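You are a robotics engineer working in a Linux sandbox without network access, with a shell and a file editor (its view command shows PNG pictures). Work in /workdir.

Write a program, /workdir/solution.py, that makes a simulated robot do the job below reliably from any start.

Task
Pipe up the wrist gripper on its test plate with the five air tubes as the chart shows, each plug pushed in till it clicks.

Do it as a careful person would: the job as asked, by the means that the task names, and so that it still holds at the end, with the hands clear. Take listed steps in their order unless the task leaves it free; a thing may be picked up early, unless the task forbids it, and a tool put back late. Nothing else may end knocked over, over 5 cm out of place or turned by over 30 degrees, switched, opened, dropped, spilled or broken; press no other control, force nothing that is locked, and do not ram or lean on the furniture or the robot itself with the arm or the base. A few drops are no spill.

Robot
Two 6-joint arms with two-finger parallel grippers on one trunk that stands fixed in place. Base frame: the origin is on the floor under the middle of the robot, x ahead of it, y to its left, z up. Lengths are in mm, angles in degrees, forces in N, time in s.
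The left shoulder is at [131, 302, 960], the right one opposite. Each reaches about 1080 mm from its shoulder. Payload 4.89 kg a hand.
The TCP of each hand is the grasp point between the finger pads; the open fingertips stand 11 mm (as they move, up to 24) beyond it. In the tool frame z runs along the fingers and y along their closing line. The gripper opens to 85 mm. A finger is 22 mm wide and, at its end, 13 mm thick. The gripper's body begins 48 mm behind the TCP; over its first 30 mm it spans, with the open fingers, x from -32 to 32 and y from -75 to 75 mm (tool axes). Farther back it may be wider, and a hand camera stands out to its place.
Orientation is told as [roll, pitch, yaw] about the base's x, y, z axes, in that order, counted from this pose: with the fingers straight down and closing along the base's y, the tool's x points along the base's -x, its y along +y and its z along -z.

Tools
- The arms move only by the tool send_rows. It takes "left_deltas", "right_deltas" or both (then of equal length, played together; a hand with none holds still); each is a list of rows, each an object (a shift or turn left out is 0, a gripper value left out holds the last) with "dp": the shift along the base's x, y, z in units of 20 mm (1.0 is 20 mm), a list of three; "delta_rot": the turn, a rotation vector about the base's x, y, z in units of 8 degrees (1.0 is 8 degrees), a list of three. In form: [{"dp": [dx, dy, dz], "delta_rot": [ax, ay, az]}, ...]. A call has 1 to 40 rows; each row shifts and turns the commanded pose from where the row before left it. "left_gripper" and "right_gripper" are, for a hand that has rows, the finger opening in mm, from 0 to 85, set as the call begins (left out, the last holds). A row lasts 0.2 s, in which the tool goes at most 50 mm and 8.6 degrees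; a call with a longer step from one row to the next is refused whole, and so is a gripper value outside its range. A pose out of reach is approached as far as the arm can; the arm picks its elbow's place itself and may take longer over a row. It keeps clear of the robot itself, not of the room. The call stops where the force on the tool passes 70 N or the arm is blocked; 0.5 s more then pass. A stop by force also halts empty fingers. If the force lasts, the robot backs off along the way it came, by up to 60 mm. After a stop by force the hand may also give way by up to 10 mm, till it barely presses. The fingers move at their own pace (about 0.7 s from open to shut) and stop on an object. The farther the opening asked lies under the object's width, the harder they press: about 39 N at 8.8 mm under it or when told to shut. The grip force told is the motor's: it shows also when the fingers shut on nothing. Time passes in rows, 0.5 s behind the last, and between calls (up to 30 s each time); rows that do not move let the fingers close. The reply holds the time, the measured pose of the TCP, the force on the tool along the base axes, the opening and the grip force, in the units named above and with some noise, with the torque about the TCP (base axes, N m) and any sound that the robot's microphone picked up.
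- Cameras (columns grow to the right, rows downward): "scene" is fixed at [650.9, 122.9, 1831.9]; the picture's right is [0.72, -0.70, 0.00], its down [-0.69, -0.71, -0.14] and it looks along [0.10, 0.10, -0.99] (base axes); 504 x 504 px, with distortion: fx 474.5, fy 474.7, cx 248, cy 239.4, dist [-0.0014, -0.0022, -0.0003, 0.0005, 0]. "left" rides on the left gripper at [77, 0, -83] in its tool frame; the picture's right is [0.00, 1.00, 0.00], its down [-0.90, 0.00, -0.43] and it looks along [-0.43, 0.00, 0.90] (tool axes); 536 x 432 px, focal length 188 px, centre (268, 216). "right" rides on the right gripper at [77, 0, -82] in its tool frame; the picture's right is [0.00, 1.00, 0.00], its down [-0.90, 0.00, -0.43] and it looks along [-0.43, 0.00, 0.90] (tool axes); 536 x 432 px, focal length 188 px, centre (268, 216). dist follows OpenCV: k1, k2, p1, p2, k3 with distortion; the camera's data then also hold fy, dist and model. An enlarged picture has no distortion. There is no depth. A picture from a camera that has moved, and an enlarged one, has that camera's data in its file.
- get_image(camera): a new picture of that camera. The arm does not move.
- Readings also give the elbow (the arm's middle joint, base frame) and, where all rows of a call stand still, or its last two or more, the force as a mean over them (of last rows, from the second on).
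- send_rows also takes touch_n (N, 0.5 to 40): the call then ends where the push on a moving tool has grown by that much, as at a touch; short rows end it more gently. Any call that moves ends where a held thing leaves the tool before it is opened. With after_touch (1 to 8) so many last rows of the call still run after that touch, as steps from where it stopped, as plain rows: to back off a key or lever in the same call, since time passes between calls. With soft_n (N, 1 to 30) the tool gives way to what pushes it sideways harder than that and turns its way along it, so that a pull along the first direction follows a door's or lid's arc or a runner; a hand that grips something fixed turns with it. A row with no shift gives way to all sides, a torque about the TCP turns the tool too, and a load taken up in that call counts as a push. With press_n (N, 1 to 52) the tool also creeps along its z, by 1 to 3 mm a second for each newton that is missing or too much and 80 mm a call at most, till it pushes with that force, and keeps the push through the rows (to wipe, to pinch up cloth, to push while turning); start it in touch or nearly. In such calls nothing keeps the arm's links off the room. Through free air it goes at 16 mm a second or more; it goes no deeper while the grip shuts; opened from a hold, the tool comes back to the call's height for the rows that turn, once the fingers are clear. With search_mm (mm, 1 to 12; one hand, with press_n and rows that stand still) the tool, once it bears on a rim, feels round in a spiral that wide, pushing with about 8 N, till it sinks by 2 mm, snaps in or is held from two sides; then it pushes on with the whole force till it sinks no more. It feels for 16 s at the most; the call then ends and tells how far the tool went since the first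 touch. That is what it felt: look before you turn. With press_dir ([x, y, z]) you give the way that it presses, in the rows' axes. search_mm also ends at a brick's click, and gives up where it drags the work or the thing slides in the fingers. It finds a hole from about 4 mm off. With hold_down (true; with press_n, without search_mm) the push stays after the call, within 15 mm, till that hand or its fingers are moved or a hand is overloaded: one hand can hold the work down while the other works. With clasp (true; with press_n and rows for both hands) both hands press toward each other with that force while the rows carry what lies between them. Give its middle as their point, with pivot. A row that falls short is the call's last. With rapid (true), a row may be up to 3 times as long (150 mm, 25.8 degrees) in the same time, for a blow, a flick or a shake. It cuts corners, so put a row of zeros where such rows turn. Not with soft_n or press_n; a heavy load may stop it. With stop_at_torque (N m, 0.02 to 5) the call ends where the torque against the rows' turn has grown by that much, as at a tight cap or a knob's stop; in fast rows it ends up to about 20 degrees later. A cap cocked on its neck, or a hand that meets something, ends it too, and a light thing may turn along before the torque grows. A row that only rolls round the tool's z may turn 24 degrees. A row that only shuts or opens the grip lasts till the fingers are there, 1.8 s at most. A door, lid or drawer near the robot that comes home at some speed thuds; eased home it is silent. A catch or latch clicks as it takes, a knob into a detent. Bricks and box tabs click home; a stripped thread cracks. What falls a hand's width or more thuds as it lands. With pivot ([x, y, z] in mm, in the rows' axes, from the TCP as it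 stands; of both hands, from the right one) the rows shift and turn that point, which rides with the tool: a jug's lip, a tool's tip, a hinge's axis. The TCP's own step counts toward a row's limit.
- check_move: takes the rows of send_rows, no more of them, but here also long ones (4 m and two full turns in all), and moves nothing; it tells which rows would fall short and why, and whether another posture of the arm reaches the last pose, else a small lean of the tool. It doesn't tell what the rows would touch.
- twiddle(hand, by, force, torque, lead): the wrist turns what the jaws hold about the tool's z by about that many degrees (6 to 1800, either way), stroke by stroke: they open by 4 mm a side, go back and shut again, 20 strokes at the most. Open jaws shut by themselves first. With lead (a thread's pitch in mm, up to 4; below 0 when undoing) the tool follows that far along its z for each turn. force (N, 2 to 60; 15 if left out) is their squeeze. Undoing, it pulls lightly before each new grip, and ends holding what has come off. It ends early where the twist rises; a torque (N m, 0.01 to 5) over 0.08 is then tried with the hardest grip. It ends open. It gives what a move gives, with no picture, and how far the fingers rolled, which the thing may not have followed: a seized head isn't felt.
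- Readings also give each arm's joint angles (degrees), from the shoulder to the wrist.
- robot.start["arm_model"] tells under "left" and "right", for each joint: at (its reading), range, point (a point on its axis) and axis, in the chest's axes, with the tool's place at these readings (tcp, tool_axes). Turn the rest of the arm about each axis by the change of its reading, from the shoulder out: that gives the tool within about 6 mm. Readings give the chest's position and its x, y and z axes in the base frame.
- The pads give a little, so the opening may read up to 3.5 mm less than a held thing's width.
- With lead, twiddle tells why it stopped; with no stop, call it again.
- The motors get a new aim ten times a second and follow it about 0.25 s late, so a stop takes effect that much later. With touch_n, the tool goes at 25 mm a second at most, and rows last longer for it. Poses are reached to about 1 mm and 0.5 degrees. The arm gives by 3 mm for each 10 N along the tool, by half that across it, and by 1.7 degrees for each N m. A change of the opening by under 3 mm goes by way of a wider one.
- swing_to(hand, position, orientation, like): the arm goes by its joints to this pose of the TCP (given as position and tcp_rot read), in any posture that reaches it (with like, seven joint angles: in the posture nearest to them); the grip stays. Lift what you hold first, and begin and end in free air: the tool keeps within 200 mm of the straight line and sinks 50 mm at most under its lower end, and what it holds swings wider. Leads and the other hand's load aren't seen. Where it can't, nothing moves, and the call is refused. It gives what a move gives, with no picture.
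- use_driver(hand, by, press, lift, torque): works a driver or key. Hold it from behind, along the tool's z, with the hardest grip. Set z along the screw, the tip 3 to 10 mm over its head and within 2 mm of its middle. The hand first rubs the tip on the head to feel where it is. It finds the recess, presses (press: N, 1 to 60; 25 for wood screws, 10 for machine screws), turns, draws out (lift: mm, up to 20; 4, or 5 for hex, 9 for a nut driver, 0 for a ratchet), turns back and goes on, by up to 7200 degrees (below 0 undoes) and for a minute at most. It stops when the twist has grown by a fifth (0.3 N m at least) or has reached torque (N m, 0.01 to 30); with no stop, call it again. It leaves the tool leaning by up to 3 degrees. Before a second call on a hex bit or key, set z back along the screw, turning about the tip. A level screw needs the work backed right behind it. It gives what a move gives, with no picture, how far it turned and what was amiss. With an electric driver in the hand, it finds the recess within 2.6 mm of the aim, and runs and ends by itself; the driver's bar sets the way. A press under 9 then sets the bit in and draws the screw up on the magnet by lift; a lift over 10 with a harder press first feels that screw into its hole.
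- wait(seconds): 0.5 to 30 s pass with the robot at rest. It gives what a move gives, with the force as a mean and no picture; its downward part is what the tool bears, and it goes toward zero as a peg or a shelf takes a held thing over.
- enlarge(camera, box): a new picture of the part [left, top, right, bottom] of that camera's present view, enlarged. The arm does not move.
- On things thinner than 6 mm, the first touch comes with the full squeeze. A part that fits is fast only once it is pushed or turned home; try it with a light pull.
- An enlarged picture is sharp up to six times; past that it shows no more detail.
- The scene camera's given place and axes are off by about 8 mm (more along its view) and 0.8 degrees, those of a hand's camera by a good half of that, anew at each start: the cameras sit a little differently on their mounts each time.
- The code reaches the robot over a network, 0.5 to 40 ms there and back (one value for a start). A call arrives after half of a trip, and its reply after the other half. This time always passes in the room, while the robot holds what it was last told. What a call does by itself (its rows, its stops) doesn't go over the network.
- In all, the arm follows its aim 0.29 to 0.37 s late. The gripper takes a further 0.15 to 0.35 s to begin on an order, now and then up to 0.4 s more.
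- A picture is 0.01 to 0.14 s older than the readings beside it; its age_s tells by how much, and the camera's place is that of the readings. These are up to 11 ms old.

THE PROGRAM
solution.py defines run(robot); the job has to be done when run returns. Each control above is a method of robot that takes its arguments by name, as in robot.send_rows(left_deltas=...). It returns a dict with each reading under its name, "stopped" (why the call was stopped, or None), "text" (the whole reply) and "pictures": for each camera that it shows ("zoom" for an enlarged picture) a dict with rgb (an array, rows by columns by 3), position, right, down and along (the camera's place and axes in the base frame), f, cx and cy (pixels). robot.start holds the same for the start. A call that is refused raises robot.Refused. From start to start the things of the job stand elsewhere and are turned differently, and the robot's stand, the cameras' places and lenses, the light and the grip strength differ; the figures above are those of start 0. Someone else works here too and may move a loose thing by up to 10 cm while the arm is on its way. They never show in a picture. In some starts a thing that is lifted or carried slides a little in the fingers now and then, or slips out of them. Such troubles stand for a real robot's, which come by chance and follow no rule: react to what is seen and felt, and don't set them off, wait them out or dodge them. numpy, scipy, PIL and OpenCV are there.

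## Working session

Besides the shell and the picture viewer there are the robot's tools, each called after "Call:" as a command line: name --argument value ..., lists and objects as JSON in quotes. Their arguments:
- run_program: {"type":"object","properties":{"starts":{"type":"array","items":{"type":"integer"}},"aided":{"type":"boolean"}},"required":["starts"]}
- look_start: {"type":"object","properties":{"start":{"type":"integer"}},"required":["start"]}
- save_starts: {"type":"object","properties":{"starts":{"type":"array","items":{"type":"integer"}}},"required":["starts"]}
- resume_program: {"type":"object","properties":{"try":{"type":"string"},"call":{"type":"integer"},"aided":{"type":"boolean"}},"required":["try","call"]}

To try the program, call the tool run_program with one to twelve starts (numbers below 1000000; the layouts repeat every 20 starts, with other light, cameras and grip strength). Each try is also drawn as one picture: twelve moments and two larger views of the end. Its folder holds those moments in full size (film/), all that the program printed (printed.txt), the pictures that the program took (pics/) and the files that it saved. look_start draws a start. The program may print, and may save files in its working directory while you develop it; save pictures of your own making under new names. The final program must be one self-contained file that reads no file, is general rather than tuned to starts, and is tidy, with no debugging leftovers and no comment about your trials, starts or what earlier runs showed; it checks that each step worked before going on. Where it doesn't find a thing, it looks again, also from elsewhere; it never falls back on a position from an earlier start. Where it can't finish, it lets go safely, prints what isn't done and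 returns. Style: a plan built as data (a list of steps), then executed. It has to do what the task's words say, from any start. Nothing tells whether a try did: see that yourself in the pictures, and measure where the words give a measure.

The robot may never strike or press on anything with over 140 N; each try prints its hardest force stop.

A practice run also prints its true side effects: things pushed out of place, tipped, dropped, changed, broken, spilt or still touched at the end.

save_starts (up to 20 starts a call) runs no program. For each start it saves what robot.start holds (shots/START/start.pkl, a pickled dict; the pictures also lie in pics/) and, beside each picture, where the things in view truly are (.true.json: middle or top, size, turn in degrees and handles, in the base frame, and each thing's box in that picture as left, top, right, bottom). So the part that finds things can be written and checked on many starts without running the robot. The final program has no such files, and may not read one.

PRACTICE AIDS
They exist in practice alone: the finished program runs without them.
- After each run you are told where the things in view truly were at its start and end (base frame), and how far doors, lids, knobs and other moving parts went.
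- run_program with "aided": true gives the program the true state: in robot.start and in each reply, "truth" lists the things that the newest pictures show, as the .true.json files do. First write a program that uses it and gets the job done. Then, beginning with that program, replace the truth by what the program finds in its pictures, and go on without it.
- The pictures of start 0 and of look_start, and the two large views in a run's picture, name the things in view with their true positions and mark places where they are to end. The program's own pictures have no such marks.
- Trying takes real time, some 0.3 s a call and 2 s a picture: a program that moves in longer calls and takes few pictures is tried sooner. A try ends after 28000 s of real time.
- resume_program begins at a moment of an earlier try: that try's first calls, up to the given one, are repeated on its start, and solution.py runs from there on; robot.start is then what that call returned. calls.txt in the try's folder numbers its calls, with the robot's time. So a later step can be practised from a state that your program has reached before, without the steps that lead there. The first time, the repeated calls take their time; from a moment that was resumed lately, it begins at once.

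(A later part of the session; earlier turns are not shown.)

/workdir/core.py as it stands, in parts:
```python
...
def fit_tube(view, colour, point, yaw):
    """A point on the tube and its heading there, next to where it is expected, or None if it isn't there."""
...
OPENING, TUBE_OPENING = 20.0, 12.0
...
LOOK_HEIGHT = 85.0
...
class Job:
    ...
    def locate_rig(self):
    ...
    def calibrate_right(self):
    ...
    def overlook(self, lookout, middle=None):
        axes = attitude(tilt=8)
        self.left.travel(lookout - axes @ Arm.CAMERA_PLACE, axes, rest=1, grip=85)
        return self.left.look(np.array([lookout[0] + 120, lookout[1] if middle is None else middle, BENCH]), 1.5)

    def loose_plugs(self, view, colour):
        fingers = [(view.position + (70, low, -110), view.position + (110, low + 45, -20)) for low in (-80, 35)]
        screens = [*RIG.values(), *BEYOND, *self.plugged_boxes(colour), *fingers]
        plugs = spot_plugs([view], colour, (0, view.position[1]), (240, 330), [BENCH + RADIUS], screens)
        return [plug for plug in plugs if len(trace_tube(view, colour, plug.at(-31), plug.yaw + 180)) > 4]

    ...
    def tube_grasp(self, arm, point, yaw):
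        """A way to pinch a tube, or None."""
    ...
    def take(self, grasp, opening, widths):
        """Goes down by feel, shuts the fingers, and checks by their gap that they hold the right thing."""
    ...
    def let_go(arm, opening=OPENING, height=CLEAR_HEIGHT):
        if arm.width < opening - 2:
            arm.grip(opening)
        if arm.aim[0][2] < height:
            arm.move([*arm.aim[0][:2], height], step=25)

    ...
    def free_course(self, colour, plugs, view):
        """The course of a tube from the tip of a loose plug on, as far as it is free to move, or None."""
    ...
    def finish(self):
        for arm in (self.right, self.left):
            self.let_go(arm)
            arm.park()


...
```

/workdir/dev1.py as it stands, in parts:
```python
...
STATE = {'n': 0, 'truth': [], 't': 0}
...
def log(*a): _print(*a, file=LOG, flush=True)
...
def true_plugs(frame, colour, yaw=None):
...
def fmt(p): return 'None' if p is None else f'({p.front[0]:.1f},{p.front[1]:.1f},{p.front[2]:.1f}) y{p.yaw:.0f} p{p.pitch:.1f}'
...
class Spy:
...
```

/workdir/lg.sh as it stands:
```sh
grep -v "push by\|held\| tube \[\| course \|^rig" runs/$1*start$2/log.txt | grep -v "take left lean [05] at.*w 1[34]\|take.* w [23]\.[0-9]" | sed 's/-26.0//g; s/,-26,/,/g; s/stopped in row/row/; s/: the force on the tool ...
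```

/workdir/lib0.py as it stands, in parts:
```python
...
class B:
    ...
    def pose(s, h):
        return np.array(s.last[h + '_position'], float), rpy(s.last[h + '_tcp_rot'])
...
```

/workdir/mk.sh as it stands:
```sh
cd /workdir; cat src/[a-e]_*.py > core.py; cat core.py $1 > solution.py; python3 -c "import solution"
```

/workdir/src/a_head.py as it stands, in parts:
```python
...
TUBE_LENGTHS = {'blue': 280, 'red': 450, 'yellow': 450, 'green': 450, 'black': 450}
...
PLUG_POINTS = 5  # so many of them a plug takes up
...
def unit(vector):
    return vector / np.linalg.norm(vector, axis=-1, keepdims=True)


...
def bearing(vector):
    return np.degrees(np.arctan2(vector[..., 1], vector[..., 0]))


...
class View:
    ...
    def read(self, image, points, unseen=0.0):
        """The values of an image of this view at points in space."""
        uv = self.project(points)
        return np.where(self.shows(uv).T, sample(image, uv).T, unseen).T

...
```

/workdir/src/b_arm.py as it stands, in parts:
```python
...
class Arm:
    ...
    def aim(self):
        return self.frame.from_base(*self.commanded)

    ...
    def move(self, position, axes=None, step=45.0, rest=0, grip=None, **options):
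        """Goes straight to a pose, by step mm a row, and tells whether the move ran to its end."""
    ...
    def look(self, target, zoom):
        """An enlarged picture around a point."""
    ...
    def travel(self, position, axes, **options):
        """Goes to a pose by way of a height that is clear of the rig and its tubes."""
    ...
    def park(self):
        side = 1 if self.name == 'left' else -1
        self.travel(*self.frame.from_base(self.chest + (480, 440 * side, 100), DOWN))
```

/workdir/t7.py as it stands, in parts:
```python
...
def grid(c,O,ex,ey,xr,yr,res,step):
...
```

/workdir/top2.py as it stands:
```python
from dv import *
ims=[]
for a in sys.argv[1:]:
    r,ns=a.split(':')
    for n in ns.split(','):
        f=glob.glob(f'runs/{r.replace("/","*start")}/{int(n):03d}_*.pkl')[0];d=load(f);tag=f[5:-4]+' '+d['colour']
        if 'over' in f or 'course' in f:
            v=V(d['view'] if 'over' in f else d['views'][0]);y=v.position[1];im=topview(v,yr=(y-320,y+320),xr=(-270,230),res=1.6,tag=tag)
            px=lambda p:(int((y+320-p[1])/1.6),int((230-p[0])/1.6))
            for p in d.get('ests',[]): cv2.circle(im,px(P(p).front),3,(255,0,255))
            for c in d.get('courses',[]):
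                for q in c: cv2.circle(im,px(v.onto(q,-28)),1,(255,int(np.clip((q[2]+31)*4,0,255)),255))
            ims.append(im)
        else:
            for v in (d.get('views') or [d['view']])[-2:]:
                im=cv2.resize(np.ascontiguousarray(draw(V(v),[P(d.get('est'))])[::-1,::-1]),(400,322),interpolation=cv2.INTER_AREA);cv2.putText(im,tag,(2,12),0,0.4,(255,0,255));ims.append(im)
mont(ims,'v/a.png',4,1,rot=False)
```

Call:
run_program --starts '[25,27,28,37,38,39,40,43,44,45,47,48]' --aided true

```text
start 25: the program ran to its end; ended at 717 s after 469 calls; force stops 0; side effects: none; picture: runs/025_start25/film.png
truly, at the start (base frame, mm): blue air tube middle [799.0, 549.0, 743.0]; blue tube plug middle [889.0, 561.0, 747.0], turned -95.0 degrees; blue tube plug middle [885.0, 523.0, 747.0], turned -95.0 degrees; red air tube middle [834.0, 391.0, 743.0]; red tube plug middle [959.0, 405.0, 747.0], turned -93.0 degrees; red tube plug middle [957.0, 367.0, 747.0], turned -93.0 degrees; yellow air tube middle [699.0, 327.0, 743.0]; yellow tube plug middle [808.0, 389.0, 747.0], turned -67.0 degrees; yellow tube plug middle [822.0, 354.0, 747.0], turned -69.0 degrees; green air tube middle [665.0, 33.0, 743.0]; green tube plug middle [794.0, 14.0, 747.0], turned -107.0 degrees; green tube plug middle [783.0, -23.0, 747.0], turned -107.0 degrees; black air tube middle [877.0, -166.0, 743.0]; black tube plug middle [994.0, -98.0, 747.0], turned -68.0 degrees; black tube plug middle [1009.0, -133.0, 747.0], turned -68.0 degrees; white element middle [725.0, -265.0, 776.0], turned -90.0 degrees
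truly, at the end (base frame, mm): blue air tube middle [811.0, 253.0, 825.0]; blue tube plug middle [892.0, 228.0, 840.0], turned -90.0 degrees; blue tube plug middle [892.0, 286.0, 840.0], turned -90.0 degrees; red air tube middle [761.0, 206.0, 769.0]; red tube plug middle [892.0, 190.0, 840.0], turned -90.0 degrees; red tube plug middle [808.0, 134.0, 773.0], turned -90.0 degrees; yellow air tube middle [754.0, 166.0, 775.0]; yellow tube plug middle [892.0, 152.0, 840.0], turned -90.0 degrees; yellow tube plug middle [808.0, 92.0, 773.0], turned -90.0 degrees; green air tube middle [744.0, 131.0, 776.0]; green tube plug middle [808.0, 226.0, 773.0], turned -90.0 degrees; green tube plug middle [892.0, 114.0, 840.0], turned -90.0 degrees; black air tube middle [738.0, 143.0, 776.0]; black tube plug middle [808.0, 268.0, 773.0], turned -90.0 degrees; black tube plug middle [892.0, 76.0, 840.0], turned -90.0 degrees; star knob middle [745.0, -380.0, 887.0], turned -90.0 degrees
clicked 10 heard 10 real 1514 cpu 63

start 27: the program ran to its end; ended at 666 s after 439 calls; force stops 0; side effects: none; picture: runs/025_start27/film.png
truly, at the start (base frame, mm): blue air tube middle [750.0, 544.0, 743.0]; blue tube plug middle [838.0, 564.0, 747.0], turned -89.0 degrees; blue tube plug middle [839.0, 526.0, 747.0], turned -89.0 degrees; red air tube middle [861.0, 418.0, 743.0]; red tube plug middle [970.0, 394.0, 747.0], turned -88.0 degrees; red tube plug middle [971.0, 356.0, 747.0], turned -88.0 degrees; yellow air tube middle [761.0, 387.0, 743.0]; yellow tube plug middle [886.0, 390.0, 747.0], turned -97.0 degrees; yellow tube plug middle [882.0, 352.0, 747.0], turned -97.0 degrees; green air tube middle [827.0, -34.0, 743.0]; green tube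 plug middle [953.0, 0.0, 747.0], turned -83.0 degrees; green tube plug middle [958.0, -38.0, 747.0], turned -83.0 degrees; black air tube middle [755.0, -195.0, 743.0]; black tube plug middle [861.0, -114.0, 747.0], turned -54.0 degrees; black tube plug middle [883.0, -145.0, 747.0], turned -54.0 degrees; white element middle [725.0, -265.0, 776.0], turned -90.0 degrees
truly, at the end (base frame, mm): blue air tube middle [811.0, 253.0, 826.0]; blue tube plug middle [892.0, 228.0, 840.0], turned -89.0 degrees; blue tube plug middle [892.0, 286.0, 840.0], turned -90.0 degrees; red air tube middle [782.0, 234.0, 779.0]; red tube plug middle [892.0, 190.0, 840.0], turned -90.0 degrees; red tube plug middle [808.0, 134.0, 773.0], turned -90.0 degrees; yellow air tube middle [755.0, 168.0, 774.0]; yellow tube plug middle [892.0, 152.0, 840.0], turned -90.0 degrees; yellow tube plug middle [808.0, 92.0, 773.0], turned -90.0 degrees; green air tube middle [744.0, 131.0, 776.0]; green tube plug middle [808.0, 226.0, 773.0], turned -90.0 degrees; green tube plug middle [892.0, 114.0, 840.0], turned -90.0 degrees; black air tube middle [738.0, 148.0, 776.0]; black tube plug middle [808.0, 268.0, 773.0], turned -90.0 degrees; black tube plug middle [892.0, 76.0, 840.0], turned -90.0 degrees; filter canister middle [745.0, -380.0, 827.0], turned -90.0 degrees
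clicked 10 heard 10 real 1404 cpu 44

start 28: the program ran to its end; ended at 933 s after 591 calls; force stops 0; side effects: none; picture: runs/025_start28/film.png
truly, at the start (base frame, mm): blue air tube middle [924.0, 448.0, 744.0]; blue tube plug middle [1007.0, 469.0, 747.0], turned -78.0 degrees; blue tube plug middle [1015.0, 431.0, 747.0], turned -78.0 degrees; red air tube middle [803.0, 480.0, 743.0]; red tube plug middle [927.0, 504.0, 747.0], turned -88.0 degrees; red tube plug middle [928.0, 466.0, 747.0], turned -88.0 degrees; yellow air tube middle [783.0, 354.0, 743.0]; yellow tube plug middle [899.0, 401.0, 747.0], turned -76.0 degrees; yellow tube plug middle [908.0, 365.0, 747.0], turned -76.0 degrees; green air tube middle [864.0, 11.0, 743.0]; green tube plug middle [996.0, 17.0, 747.0], turned -104.0 degrees; green tube plug middle [987.0, -19.0, 747.0], turned -104.0 degrees; black air tube middle [805.0, -163.0, 743.0]; black tube plug middle [922.0, -95.0, 747.0], turned -68.0 degrees; black tube plug middle [937.0, -130.0, 747.0], turned -68.0 degrees; star knob middle [745.0, -380.0, 887.0], turned -90.0 degrees
truly, at the end (base frame, mm): blue air tube middle [747.0, 278.0, 747.0]; blue tube plug middle [796.0, 342.0, 747.0], turned 143.0 degrees; blue tube plug middle [816.0, 333.0, 750.0], turned 108.0 degrees; red air tube middle [770.0, 226.0, 774.0]; red tube plug middle [892.0, 190.0, 840.0], turned -91.0 degrees; red tube plug middle [808.0, 134.0, 773.0], turned -90.0 degrees; yellow air tube middle [756.0, 168.0, 774.0]; yellow tube plug middle [892.0, 152.0, 840.0], turned -90.0 degrees; yellow tube plug middle [808.0, 92.0, 773.0], turned -90.0 degrees; green air tube middle [748.0, 123.0, 776.0]; green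 tube plug middle [808.0, 226.0, 773.0], turned -90.0 degrees; green tube plug middle [892.0, 114.0, 840.0], turned -90.0 degrees; black air tube middle [741.0, 141.0, 775.0]; black tube plug middle [808.0, 268.0, 773.0], turned -91.0 degrees; black tube plug middle [892.0, 76.0, 840.0], turned -90.0 degrees; star knob middle [745.0, -380.0, 887.0], turned -90.0 degrees
[98s n5] Taking the yellow tube: the fingers met something on the way down.
[132s n10] Taking the yellow tube: the hand does not get at the plug.
[458s n48] Taking the yellow tube: the fingers met something on the way down.
[830s n80] Taking the blue tube: the tube is no longer there.
[844s n83] Taking the blue tube: the tube is no longer there.
[868s n87] Taking the blue tube: the fingers met something on the way down.
[895s n90] Taking the blue tube: the fingers shut to 0.0 mm.
[924s n96] Taking the blue tube: the fingers met something on the way down.
ABORT
clicked 8 heard 8 real 1849 cpu 86

start 37: the program ran to its end; ended at 600 s after 386 calls; force stops 0; side effects: none; picture: runs/025_start37/film.png
truly, at the start (base frame, mm): blue air tube middle [790.0, 505.0, 743.0]; blue tube plug middle [862.0, 551.0, 747.0], turned -59.0 degrees; blue tube plug middle [882.0, 519.0, 747.0], turned -59.0 degrees; red air tube middle [677.0, 478.0, 743.0]; red tube plug middle [802.0, 460.0, 747.0], turned -107.0 degrees; red tube plug middle [790.0, 424.0, 747.0], turned -107.0 degrees; yellow air tube middle [809.0, 394.0, 743.0]; yellow tube plug middle [927.0, 439.0, 747.0], turned -82.0 degrees; yellow tube plug middle [933.0, 401.0, 747.0], turned -82.0 degrees; green air tube middle [846.0, 5.0, 746.0]; green tube plug middle [970.0, -34.0, 747.0], turned -118.0 degrees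; green tube plug middle [952.0, -67.0, 747.0], turned -118.0 degrees; black air tube middle [723.0, -52.0, 743.0]; black tube plug middle [851.0, -96.0, 747.0], turned -117.0 degrees; black tube plug middle [834.0, -130.0, 747.0], turned -117.0 degrees; white element middle [725.0, -265.0, 776.0], turned -90.0 degrees
truly, at the end (base frame, mm): blue air tube middle [812.0, 248.0, 826.0]; blue tube plug middle [892.0, 228.0, 840.0], turned -90.0 degrees; blue tube plug middle [892.0, 286.0, 840.0], turned -90.0 degrees; red air tube middle [768.0, 204.0, 779.0]; red tube plug middle [892.0, 190.0, 840.0], turned -90.0 degrees; red tube plug middle [808.0, 134.0, 773.0], turned -90.0 degrees; yellow air tube middle [752.0, 164.0, 776.0]; yellow tube plug middle [892.0, 152.0, 840.0], turned -90.0 degrees; yellow tube plug middle [808.0, 92.0, 773.0], turned -90.0 degrees; green air tube middle [740.0, 134.0, 776.0]; green tube plug middle [808.0, 226.0, 773.0], turned -90.0 degrees; green tube plug middle [892.0, 114.0, 839.0], turned -90.0 degrees; black air tube middle [738.0, 143.0, 776.0]; black tube plug middle [808.0, 268.0, 773.0], turned -90.0 degrees; black tube plug middle [892.0, 76.0, 840.0], turned -90.0 degrees; star knob middle [745.0, -380.0, 887.0], turned -90.0 degrees
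[250s n16] Taking the green tube: the fingers met something on the way down.
clicked 10 heard 10 real 1285 cpu 38

start 38: the program ran to its end; ended at 641 s after 434 calls; force stops 0; side effects: none; picture: runs/025_start38/film.png
truly, at the start (base frame, mm): blue air tube middle [814.0, 567.0, 743.0]; blue tube plug middle [905.0, 560.0, 747.0], turned -106.0 degrees; blue tube plug middle [894.0, 524.0, 747.0], turned -106.0 degrees; red air tube middle [879.0, 511.0, 743.0]; red tube plug middle [989.0, 454.0, 747.0], turned -123.0 degrees; red tube plug middle [968.0, 422.0, 747.0], turned -123.0 degrees; yellow air tube middle [773.0, 414.0, 743.0]; yellow tube plug middle [895.0, 445.0, 747.0], turned -84.0 degrees; yellow tube plug middle [898.0, 407.0, 747.0], turned -84.0 degrees; green air tube middle [860.0, -7.0, 743.0]; green tube plug middle [989.0, 12.0, 747.0], turned -90.0 degrees; green tube plug middle [989.0, -26.0, 747.0], turned -90.0 degrees; black air tube middle [836.0, -109.0, 743.0]; black tube plug middle [971.0, -96.0, 747.0], turned -93.0 degrees; black tube plug middle [970.0, -134.0, 747.0], turned -93.0 degrees; star knob middle [745.0, -380.0, 887.0], turned -90.0 degrees
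truly, at the end (base frame, mm): blue air tube middle [811.0, 252.0, 824.0]; blue tube plug middle [892.0, 228.0, 840.0], turned -90.0 degrees; blue tube plug middle [892.0, 286.0, 840.0], turned -90.0 degrees; red air tube middle [774.0, 205.0, 776.0]; red tube plug middle [892.0, 190.0, 840.0], turned -90.0 degrees; red tube plug middle [808.0, 134.0, 773.0], turned -90.0 degrees; yellow air tube middle [755.0, 168.0, 776.0]; yellow tube plug middle [892.0, 152.0, 840.0], turned -90.0 degrees; yellow tube plug middle [808.0, 92.0, 773.0], turned -90.0 degrees; green air tube middle [745.0, 131.0, 776.0]; green tube plug middle [808.0, 226.0, 773.0], turned -90.0 degrees; green tube plug middle [892.0, 114.0, 840.0], turned -90.0 degrees; black air tube middle [739.0, 143.0, 776.0]; black tube plug middle [808.0, 268.0, 773.0], turned -90.0 degrees; black tube plug middle [892.0, 76.0, 840.0], turned -90.0 degrees; star knob middle [745.0, -380.0, 887.0], turned -90.0 degrees
[314s n22] Taking the green tube: the fingers met something on the way down.
clicked 10 heard 10 real 1421 cpu 47

start 39: the program ran to its end; ended at 589 s after 377 calls; force stops 0; side effects: none; picture: runs/025_start39/film.png
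truly, at the start (base frame, mm): blue air tube middle [731.0, 569.0, 743.0]; blue tube plug middle [813.0, 531.0, 747.0], turned -127.0 degrees; blue tube plug middle [790.0, 500.0, 747.0], turned -127.0 degrees; red air tube middle [871.0, 476.0, 743.0]; red tube plug middle [998.0, 494.0, 747.0], turned -100.0 degrees; red tube plug middle [992.0, 456.0, 747.0], turned -100.0 degrees; yellow air tube middle [817.0, 346.0, 743.0]; yellow tube plug middle [917.0, 416.0, 747.0], turned -54.0 degrees; yellow tube plug middle [939.0, 385.0, 747.0], turned -54.0 degrees; green air tube middle [680.0, 57.0, 743.0]; green tube plug middle [797.0, -2.0, 747.0], turned -125.0 degrees; green tube plug middle [775.0, -33.0, 747.0], turned -125.0 degrees; black air tube middle [723.0, -57.0, 743.0]; black tube plug middle [846.0, -114.0, 747.0], turned -123.0 degrees; black tube plug middle [826.0, -146.0, 747.0], turned -123.0 degrees; white element middle [725.0, -265.0, 776.0], turned -90.0 degrees
truly, at the end (base frame, mm): blue air tube middle [811.0, 253.0, 825.0]; blue tube plug middle [892.0, 228.0, 840.0], turned -90.0 degrees; blue tube plug middle [892.0, 286.0, 840.0], turned -90.0 degrees; red air tube middle [751.0, 195.0, 774.0]; red tube plug middle [892.0, 190.0, 840.0], turned -90.0 degrees; red tube plug middle [808.0, 134.0, 773.0], turned -90.0 degrees; yellow air tube middle [764.0, 177.0, 775.0]; yellow tube plug middle [892.0, 152.0, 840.0], turned -90.0 degrees; yellow tube plug middle [808.0, 92.0, 773.0], turned -90.0 degrees; green air tube middle [745.0, 130.0, 777.0]; green tube plug middle [808.0, 226.0, 773.0], turned -90.0 degrees; green tube plug middle [892.0, 114.0, 840.0], turned -90.0 degrees; black air tube middle [738.0, 144.0,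 776.0]; black tube plug middle [808.0, 268.0, 773.0], turned -90.0 degrees; black tube plug middle [892.0, 76.0, 840.0], turned -90.0 degrees; star knob middle [745.0, -380.0, 887.0], turned -90.0 degrees
[190s n13] Taking the yellow tube: the fingers met something on the way down.
clicked 10 heard 10 real 1224 cpu 45

start 40: the program ran to its end; ended at 928 s after 592 calls; force stops 0; side effects: none; picture: runs/025_start40/film.png
truly, at the start (base frame, mm): blue air tube middle [732.0, 520.0, 743.0]; blue tube plug middle [818.0, 548.0, 747.0], turned -84.0 degrees; blue tube plug middle [822.0, 510.0, 747.0], turned -84.0 degrees; red air tube middle [864.0, 475.0, 743.0]; red tube plug middle [988.0, 495.0, 747.0], turned -90.0 degrees; red tube plug middle [988.0, 457.0, 747.0], turned -90.0 degrees; yellow air tube middle [725.0, 432.0, 743.0]; yellow tube plug middle [847.0, 403.0, 747.0], turned -112.0 degrees; yellow tube plug middle [833.0, 367.0, 747.0], turned -112.0 degrees; green air tube middle [860.0, -14.0, 745.0]; green tube plug middle [981.0, 19.0, 747.0], turned -87.0 degrees; green tube plug middle [995.0, -24.0, 747.0], turned -87.0 degrees; black air tube middle [878.0, -56.0, 744.0]; black tube plug middle [1011.0, -96.0, 747.0], turned -114.0 degrees; black tube plug middle [986.0, -130.0, 747.0], turned -109.0 degrees; star knob middle [745.0, -380.0, 887.0], turned -90.0 degrees
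truly, at the end (base frame, mm): blue air tube middle [811.0, 253.0, 825.0]; blue tube plug middle [892.0, 228.0, 840.0], turned -90.0 degrees; blue tube plug middle [892.0, 286.0, 840.0], turned -90.0 degrees; red air tube middle [768.0, 204.0, 777.0]; red tube plug middle [892.0, 190.0, 840.0], turned -90.0 degrees; red tube plug middle [808.0, 134.0, 773.0], turned -90.0 degrees; yellow air tube middle [756.0, 169.0, 776.0]; yellow tube plug middle [892.0, 152.0, 840.0], turned -90.0 degrees; yellow tube plug middle [808.0, 92.0, 773.0], turned -90.0 degrees; green air tube middle [741.0, 143.0, 775.0]; green tube plug middle [808.0, 226.0, 773.0], turned -90.0 degrees; green tube plug middle [892.0, 114.0, 840.0], turned -90.0 degrees; black air tube middle [741.0, 142.0, 784.0]; black tube plug middle [892.0, 76.0, 840.0], turned 90.0 degrees; black tube plug middle [808.0, 268.0, 773.0], turned -90.0 degrees; star knob middle [745.0, -380.0, 887.0], turned -90.0 degrees
[446s n35] REACH right [np.float64(92.79106583175523), np.float64(-300.72487397865393), 230.0] [  90.8 -301.5  160.3]
[515s n42] The green tube to C: the plug has turned too far in the fingers.
[550s n45] REACH left [np.float64(-69.31913316562922), np.float64(-327.1489230195188), 230.0] [ -74.3 -326.6  202.4]
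[578s n48] REACH left [ -40.8 -295.     8.2] [ -84.3 -246.7    4.9]
clicked 10 heard 10 real 1889 cpu 85

start 43: the program ran to its end; ended at 692 s after 452 calls; force stops 0; side effects: none; picture: runs/025_start43/film.png
truly, at the start (base frame, mm): blue air tube middle [882.0, 494.0, 743.0]; blue tube plug middle [969.0, 469.0, 747.0], turned -118.0 degrees; blue tube plug middle [951.0, 436.0, 747.0], turned -118.0 degrees; red air tube middle [844.0, 409.0, 743.0]; red tube plug middle [959.0, 388.0, 747.0], turned -92.0 degrees; red tube plug middle [958.0, 350.0, 747.0], turned -92.0 degrees; yellow air tube middle [708.0, 354.0, 743.0]; yellow tube plug middle [828.0, 393.0, 747.0], turned -80.0 degrees; yellow tube plug middle [834.0, 355.0, 747.0], turned -80.0 degrees; green air tube middle [682.0, -86.0, 743.0]; green tube plug middle [783.0, -4.0, 747.0], turned -59.0 degrees; green tube plug middle [803.0, -37.0, 747.0], turned -59.0 degrees; black air tube middle [806.0, -193.0, 743.0]; black tube plug middle [910.0, -114.0, 747.0], turned -62.0 degrees; black tube plug middle [928.0, -148.0, 747.0], turned -62.0 degrees; star knob middle [745.0, -380.0, 887.0], turned -90.0 degrees
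truly, at the end (base frame, mm): blue air tube middle [811.0, 253.0, 824.0]; blue tube plug middle [892.0, 228.0, 840.0], turned -91.0 degrees; blue tube plug middle [892.0, 286.0, 840.0], turned -90.0 degrees; red air tube middle [785.0, 207.0, 778.0]; red tube plug middle [892.0, 190.0, 840.0], turned -90.0 degrees; red tube plug middle [808.0, 134.0, 773.0], turned -90.0 degrees; yellow air tube middle [758.0, 173.0, 775.0]; yellow tube plug middle [892.0, 152.0, 840.0], turned -90.0 degrees; yellow tube plug middle [808.0, 92.0, 773.0], turned -90.0 degrees; green air tube middle [744.0, 130.0, 776.0]; green tube plug middle [808.0, 226.0, 773.0], turned -90.0 degrees; green tube plug middle [892.0, 114.0, 840.0], turned -90.0 degrees; black air tube middle [736.0, 146.0, 774.0]; black tube plug middle [808.0, 268.0, 773.0], turned -90.0 degrees; black tube plug middle [892.0, 76.0, 840.0], turned -90.0 degrees; star knob middle [745.0, -380.0, 887.0], turned -90.0 degrees
[272s n21] The yellow tube to B: the plug slipped out of the fingers.
clicked 10 heard 10 real 1387 cpu 47

start 44: the program ran to its end; ended at 631 s after 422 calls; force stops 0; side effects: none; picture: runs/025_start44/film.png
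truly, at the start (base frame, mm): blue air tube middle [914.0, 458.0, 743.0]; blue tube plug middle [999.0, 488.0, 747.0], turned -83.0 degrees; blue tube plug middle [1004.0, 450.0, 747.0], turned -83.0 degrees; red air tube middle [639.0, 481.0, 742.0]; red tube plug middle [763.0, 463.0, 747.0], turned -107.0 degrees; red tube plug middle [752.0, 427.0, 747.0], turned -107.0 degrees; yellow air tube middle [822.0, 394.0, 743.0]; yellow tube plug middle [941.0, 433.0, 747.0], turned -80.0 degrees; yellow tube plug middle [948.0, 396.0, 747.0], turned -80.0 degrees; green air tube middle [858.0, -49.0, 743.0]; green tube plug middle [981.0, -5.0, 747.0], turned -79.0 degrees; green tube plug middle [988.0, -42.0, 747.0], turned -79.0 degrees; black air tube middle [749.0, -108.0, 743.0]; black tube plug middle [884.0, -105.0, 747.0], turned -97.0 degrees; black tube plug middle [880.0, -143.0, 747.0], turned -97.0 degrees; knurled collet nut middle [680.0, 704.0, 753.0], turned 180.0 degrees
truly, at the end (base frame, mm): blue air tube middle [811.0, 253.0, 825.0]; blue tube plug middle [892.0, 228.0, 840.0], turned -91.0 degrees; blue tube plug middle [892.0, 286.0, 840.0], turned -90.0 degrees; red air tube middle [778.0, 201.0, 779.0]; red tube plug middle [892.0, 190.0, 840.0], turned -90.0 degrees; red tube plug middle [808.0, 134.0, 773.0], turned -90.0 degrees; yellow air tube middle [757.0, 168.0, 777.0]; yellow tube plug middle [892.0, 152.0, 840.0], turned -90.0 degrees; yellow tube plug middle [808.0, 92.0, 773.0], turned -90.0 degrees; green air tube middle [743.0, 132.0, 776.0]; green tube plug middle [808.0, 226.0, 773.0], turned -90.0 degrees; green tube plug middle [892.0, 114.0, 840.0], turned -90.0 degrees; black air tube middle [739.0, 143.0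, 776.0]; black tube plug middle [808.0, 268.0, 773.0], turned -90.0 degrees; black tube plug middle [892.0, 76.0, 840.0], turned -90.0 degrees; star knob middle [745.0, -380.0, 887.0], turned -90.0 degrees
[169s n10] The yellow tube to B: the plug has slid too far in the fingers.
[181s n12] Taking the red tube: the hand does not get at the plug.
clicked 10 heard 10 real 1358 cpu 52

start 45: the program ran to its end; ended at 699 s after 445 calls; force stops 0; side effects: none; picture: runs/025_start45/film.png
truly, at the start (base frame, mm): blue air tube middle [799.0, 549.0, 743.0]; blue tube plug middle [889.0, 561.0, 747.0], turned -95.0 degrees; blue tube plug middle [885.0, 523.0, 747.0], turned -95.0 degrees; red air tube middle [834.0, 391.0, 743.0]; red tube plug middle [959.0, 405.0, 747.0], turned -93.0 degrees; red tube plug middle [957.0, 367.0, 747.0], turned -93.0 degrees; yellow air tube middle [699.0, 327.0, 743.0]; yellow tube plug middle [808.0, 389.0, 747.0], turned -67.0 degrees; yellow tube plug middle [822.0, 354.0, 747.0], turned -69.0 degrees; green air tube middle [665.0, 33.0, 743.0]; green tube plug middle [794.0, 14.0, 747.0], turned -107.0 degrees; green tube plug middle [783.0, -23.0, 747.0], turned -107.0 degrees; black air tube middle [877.0, -166.0, 743.0]; black tube plug middle [994.0, -98.0, 747.0], turned -68.0 degrees; black tube plug middle [1009.0, -133.0, 747.0], turned -68.0 degrees; white element middle [725.0, -265.0, 776.0], turned -90.0 degrees
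truly, at the end (base frame, mm): blue air tube middle [811.0, 254.0, 827.0]; blue tube plug middle [892.0, 228.0, 840.0], turned -90.0 degrees; blue tube plug middle [892.0, 286.0, 840.0], turned -90.0 degrees; red air tube middle [767.0, 204.0, 777.0]; red tube plug middle [892.0, 190.0, 840.0], turned -90.0 degrees; red tube plug middle [808.0, 134.0, 773.0], turned -90.0 degrees; yellow air tube middle [753.0, 165.0, 776.0]; yellow tube plug middle [892.0, 152.0, 840.0], turned -90.0 degrees; yellow tube plug middle [808.0, 92.0, 773.0], turned -90.0 degrees; green air tube middle [745.0, 129.0, 777.0]; green tube plug middle [808.0, 226.0, 773.0], turned -90.0 degrees; green tube plug middle [892.0, 114.0, 840.0], turned -90.0 degrees; black air tube middle [739.0, 144.0, 775.0]; black tube plug middle [808.0, 268.0, 773.0], turned -90.0 degrees; black tube plug middle [892.0, 76.0, 840.0], turned -90.0 degrees; star knob middle [745.0, -380.0, 887.0], turned -90.0 degrees
[107s n7] Taking the yellow tube: the fingers met something on the way down.
clicked 10 heard 10 real 1467 cpu 50

start 47: the program ran to its end; ended at 731 s after 469 calls; force stops 0; side effects: none; picture: runs/025_start47/film.png
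truly, at the start (base frame, mm): blue air tube middle [750.0, 544.0, 743.0]; blue tube plug middle [838.0, 564.0, 747.0], turned -89.0 degrees; blue tube plug middle [839.0, 526.0, 747.0], turned -89.0 degrees; red air tube middle [861.0, 418.0, 743.0]; red tube plug middle [970.0, 394.0, 747.0], turned -88.0 degrees; red tube plug middle [971.0, 356.0, 747.0], turned -88.0 degrees; yellow air tube middle [761.0, 387.0, 743.0]; yellow tube plug middle [886.0, 390.0, 747.0], turned -97.0 degrees; yellow tube plug middle [882.0, 352.0, 747.0], turned -97.0 degrees; green air tube middle [827.0, -34.0, 743.0]; green tube plug middle [953.0, 0.0, 747.0], turned -83.0 degrees; green tube plug middle [958.0, -38.0, 747.0], turned -83.0 degrees; black air tube middle [755.0, -195.0, 743.0]; black tube plug middle [861.0, -114.0, 747.0], turned -54.0 degrees; black tube plug middle [883.0, -145.0, 747.0], turned -54.0 degrees; knurled collet nut middle [680.0, 704.0, 753.0], turned 180.0 degrees
truly, at the end (base frame, mm): blue air tube middle [812.0, 253.0, 823.0]; blue tube plug middle [892.0, 228.0, 840.0], turned -91.0 degrees; blue tube plug middle [892.0, 286.0, 840.0], turned -90.0 degrees; red air tube middle [783.0, 230.0, 774.0]; red tube plug middle [892.0, 190.0, 840.0], turned -90.0 degrees; red tube plug middle [808.0, 134.0, 773.0], turned -90.0 degrees; yellow air tube middle [756.0, 169.0, 774.0]; yellow tube plug middle [892.0, 152.0, 840.0], turned -90.0 degrees; yellow tube plug middle [808.0, 92.0, 773.0], turned -90.0 degrees; green air tube middle [745.0, 129.0, 776.0]; green tube plug middle [808.0, 226.0, 773.0], turned -90.0 degrees; green tube plug middle [892.0, 114.0, 840.0], turned -90.0 degrees; black air tube middle [738.0, 147.0, 775.0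]; black tube plug middle [808.0, 268.0, 773.0], turned -90.0 degrees; black tube plug middle [892.0, 76.0, 840.0], turned -90.0 degrees; star knob middle [745.0, -380.0, 887.0], turned -90.0 degrees
[659s n46] The blue tube to P: the plug has slid too far in the fingers.
clicked 10 heard 10 real 1520 cpu 54

start 48: the program ran to its end; ended at 738 s after 470 calls; force stops 0; side effects: none; picture: runs/025_start48/film.png
truly, at the start (base frame, mm): blue air tube middle [924.0, 448.0, 744.0]; blue tube plug middle [1007.0, 469.0, 747.0], turned -78.0 degrees; blue tube plug middle [1015.0, 431.0, 747.0], turned -78.0 degrees; red air tube middle [803.0, 480.0, 743.0]; red tube plug middle [927.0, 504.0, 747.0], turned -88.0 degrees; red tube plug middle [928.0, 466.0, 747.0], turned -88.0 degrees; yellow air tube middle [783.0, 354.0, 743.0]; yellow tube plug middle [899.0, 401.0, 747.0], turned -76.0 degrees; yellow tube plug middle [908.0, 365.0, 747.0], turned -76.0 degrees; green air tube middle [864.0, 11.0, 743.0]; green tube plug middle [996.0, 17.0, 747.0], turned -104.0 degrees; green tube plug middle [987.0, -19.0, 747.0], turned -104.0 degrees; black air tube middle [805.0, -163.0, 743.0]; black tube plug middle [922.0, -95.0, 747.0], turned -68.0 degrees; black tube plug middle [937.0, -130.0, 747.0], turned -68.0 degrees; white element middle [725.0, -265.0, 776.0], turned -90.0 degrees
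truly, at the end (base frame, mm): blue air tube middle [812.0, 253.0, 825.0]; blue tube plug middle [892.0, 228.0, 840.0], turned -90.0 degrees; blue tube plug middle [892.0, 286.0, 840.0], turned -90.0 degrees; red air tube middle [769.0, 204.0, 778.0]; red tube plug middle [892.0, 190.0, 840.0], turned -90.0 degrees; red tube plug middle [808.0, 134.0, 773.0], turned -90.0 degrees; yellow air tube middle [755.0, 168.0, 776.0]; yellow tube plug middle [892.0, 152.0, 840.0], turned -90.0 degrees; yellow tube plug middle [808.0, 92.0, 773.0], turned -90.0 degrees; green air tube middle [748.0, 124.0, 777.0]; green tube plug middle [808.0, 226.0, 773.0], turned -90.0 degrees; green tube plug middle [892.0, 114.0, 840.0], turned -90.0 degrees; black air tube middle [738.0, 143.0, 776.0]; black tube plug middle [808.0, 268.0, 773.0], turned -90.0 degrees; black tube plug middle [892.0, 76.0, 840.0], turned -90.0 degrees; star knob middle [745.0, -380.0, 887.0], turned -90.0 degrees
clicked 10 heard 10 real 1478 cpu 55
```

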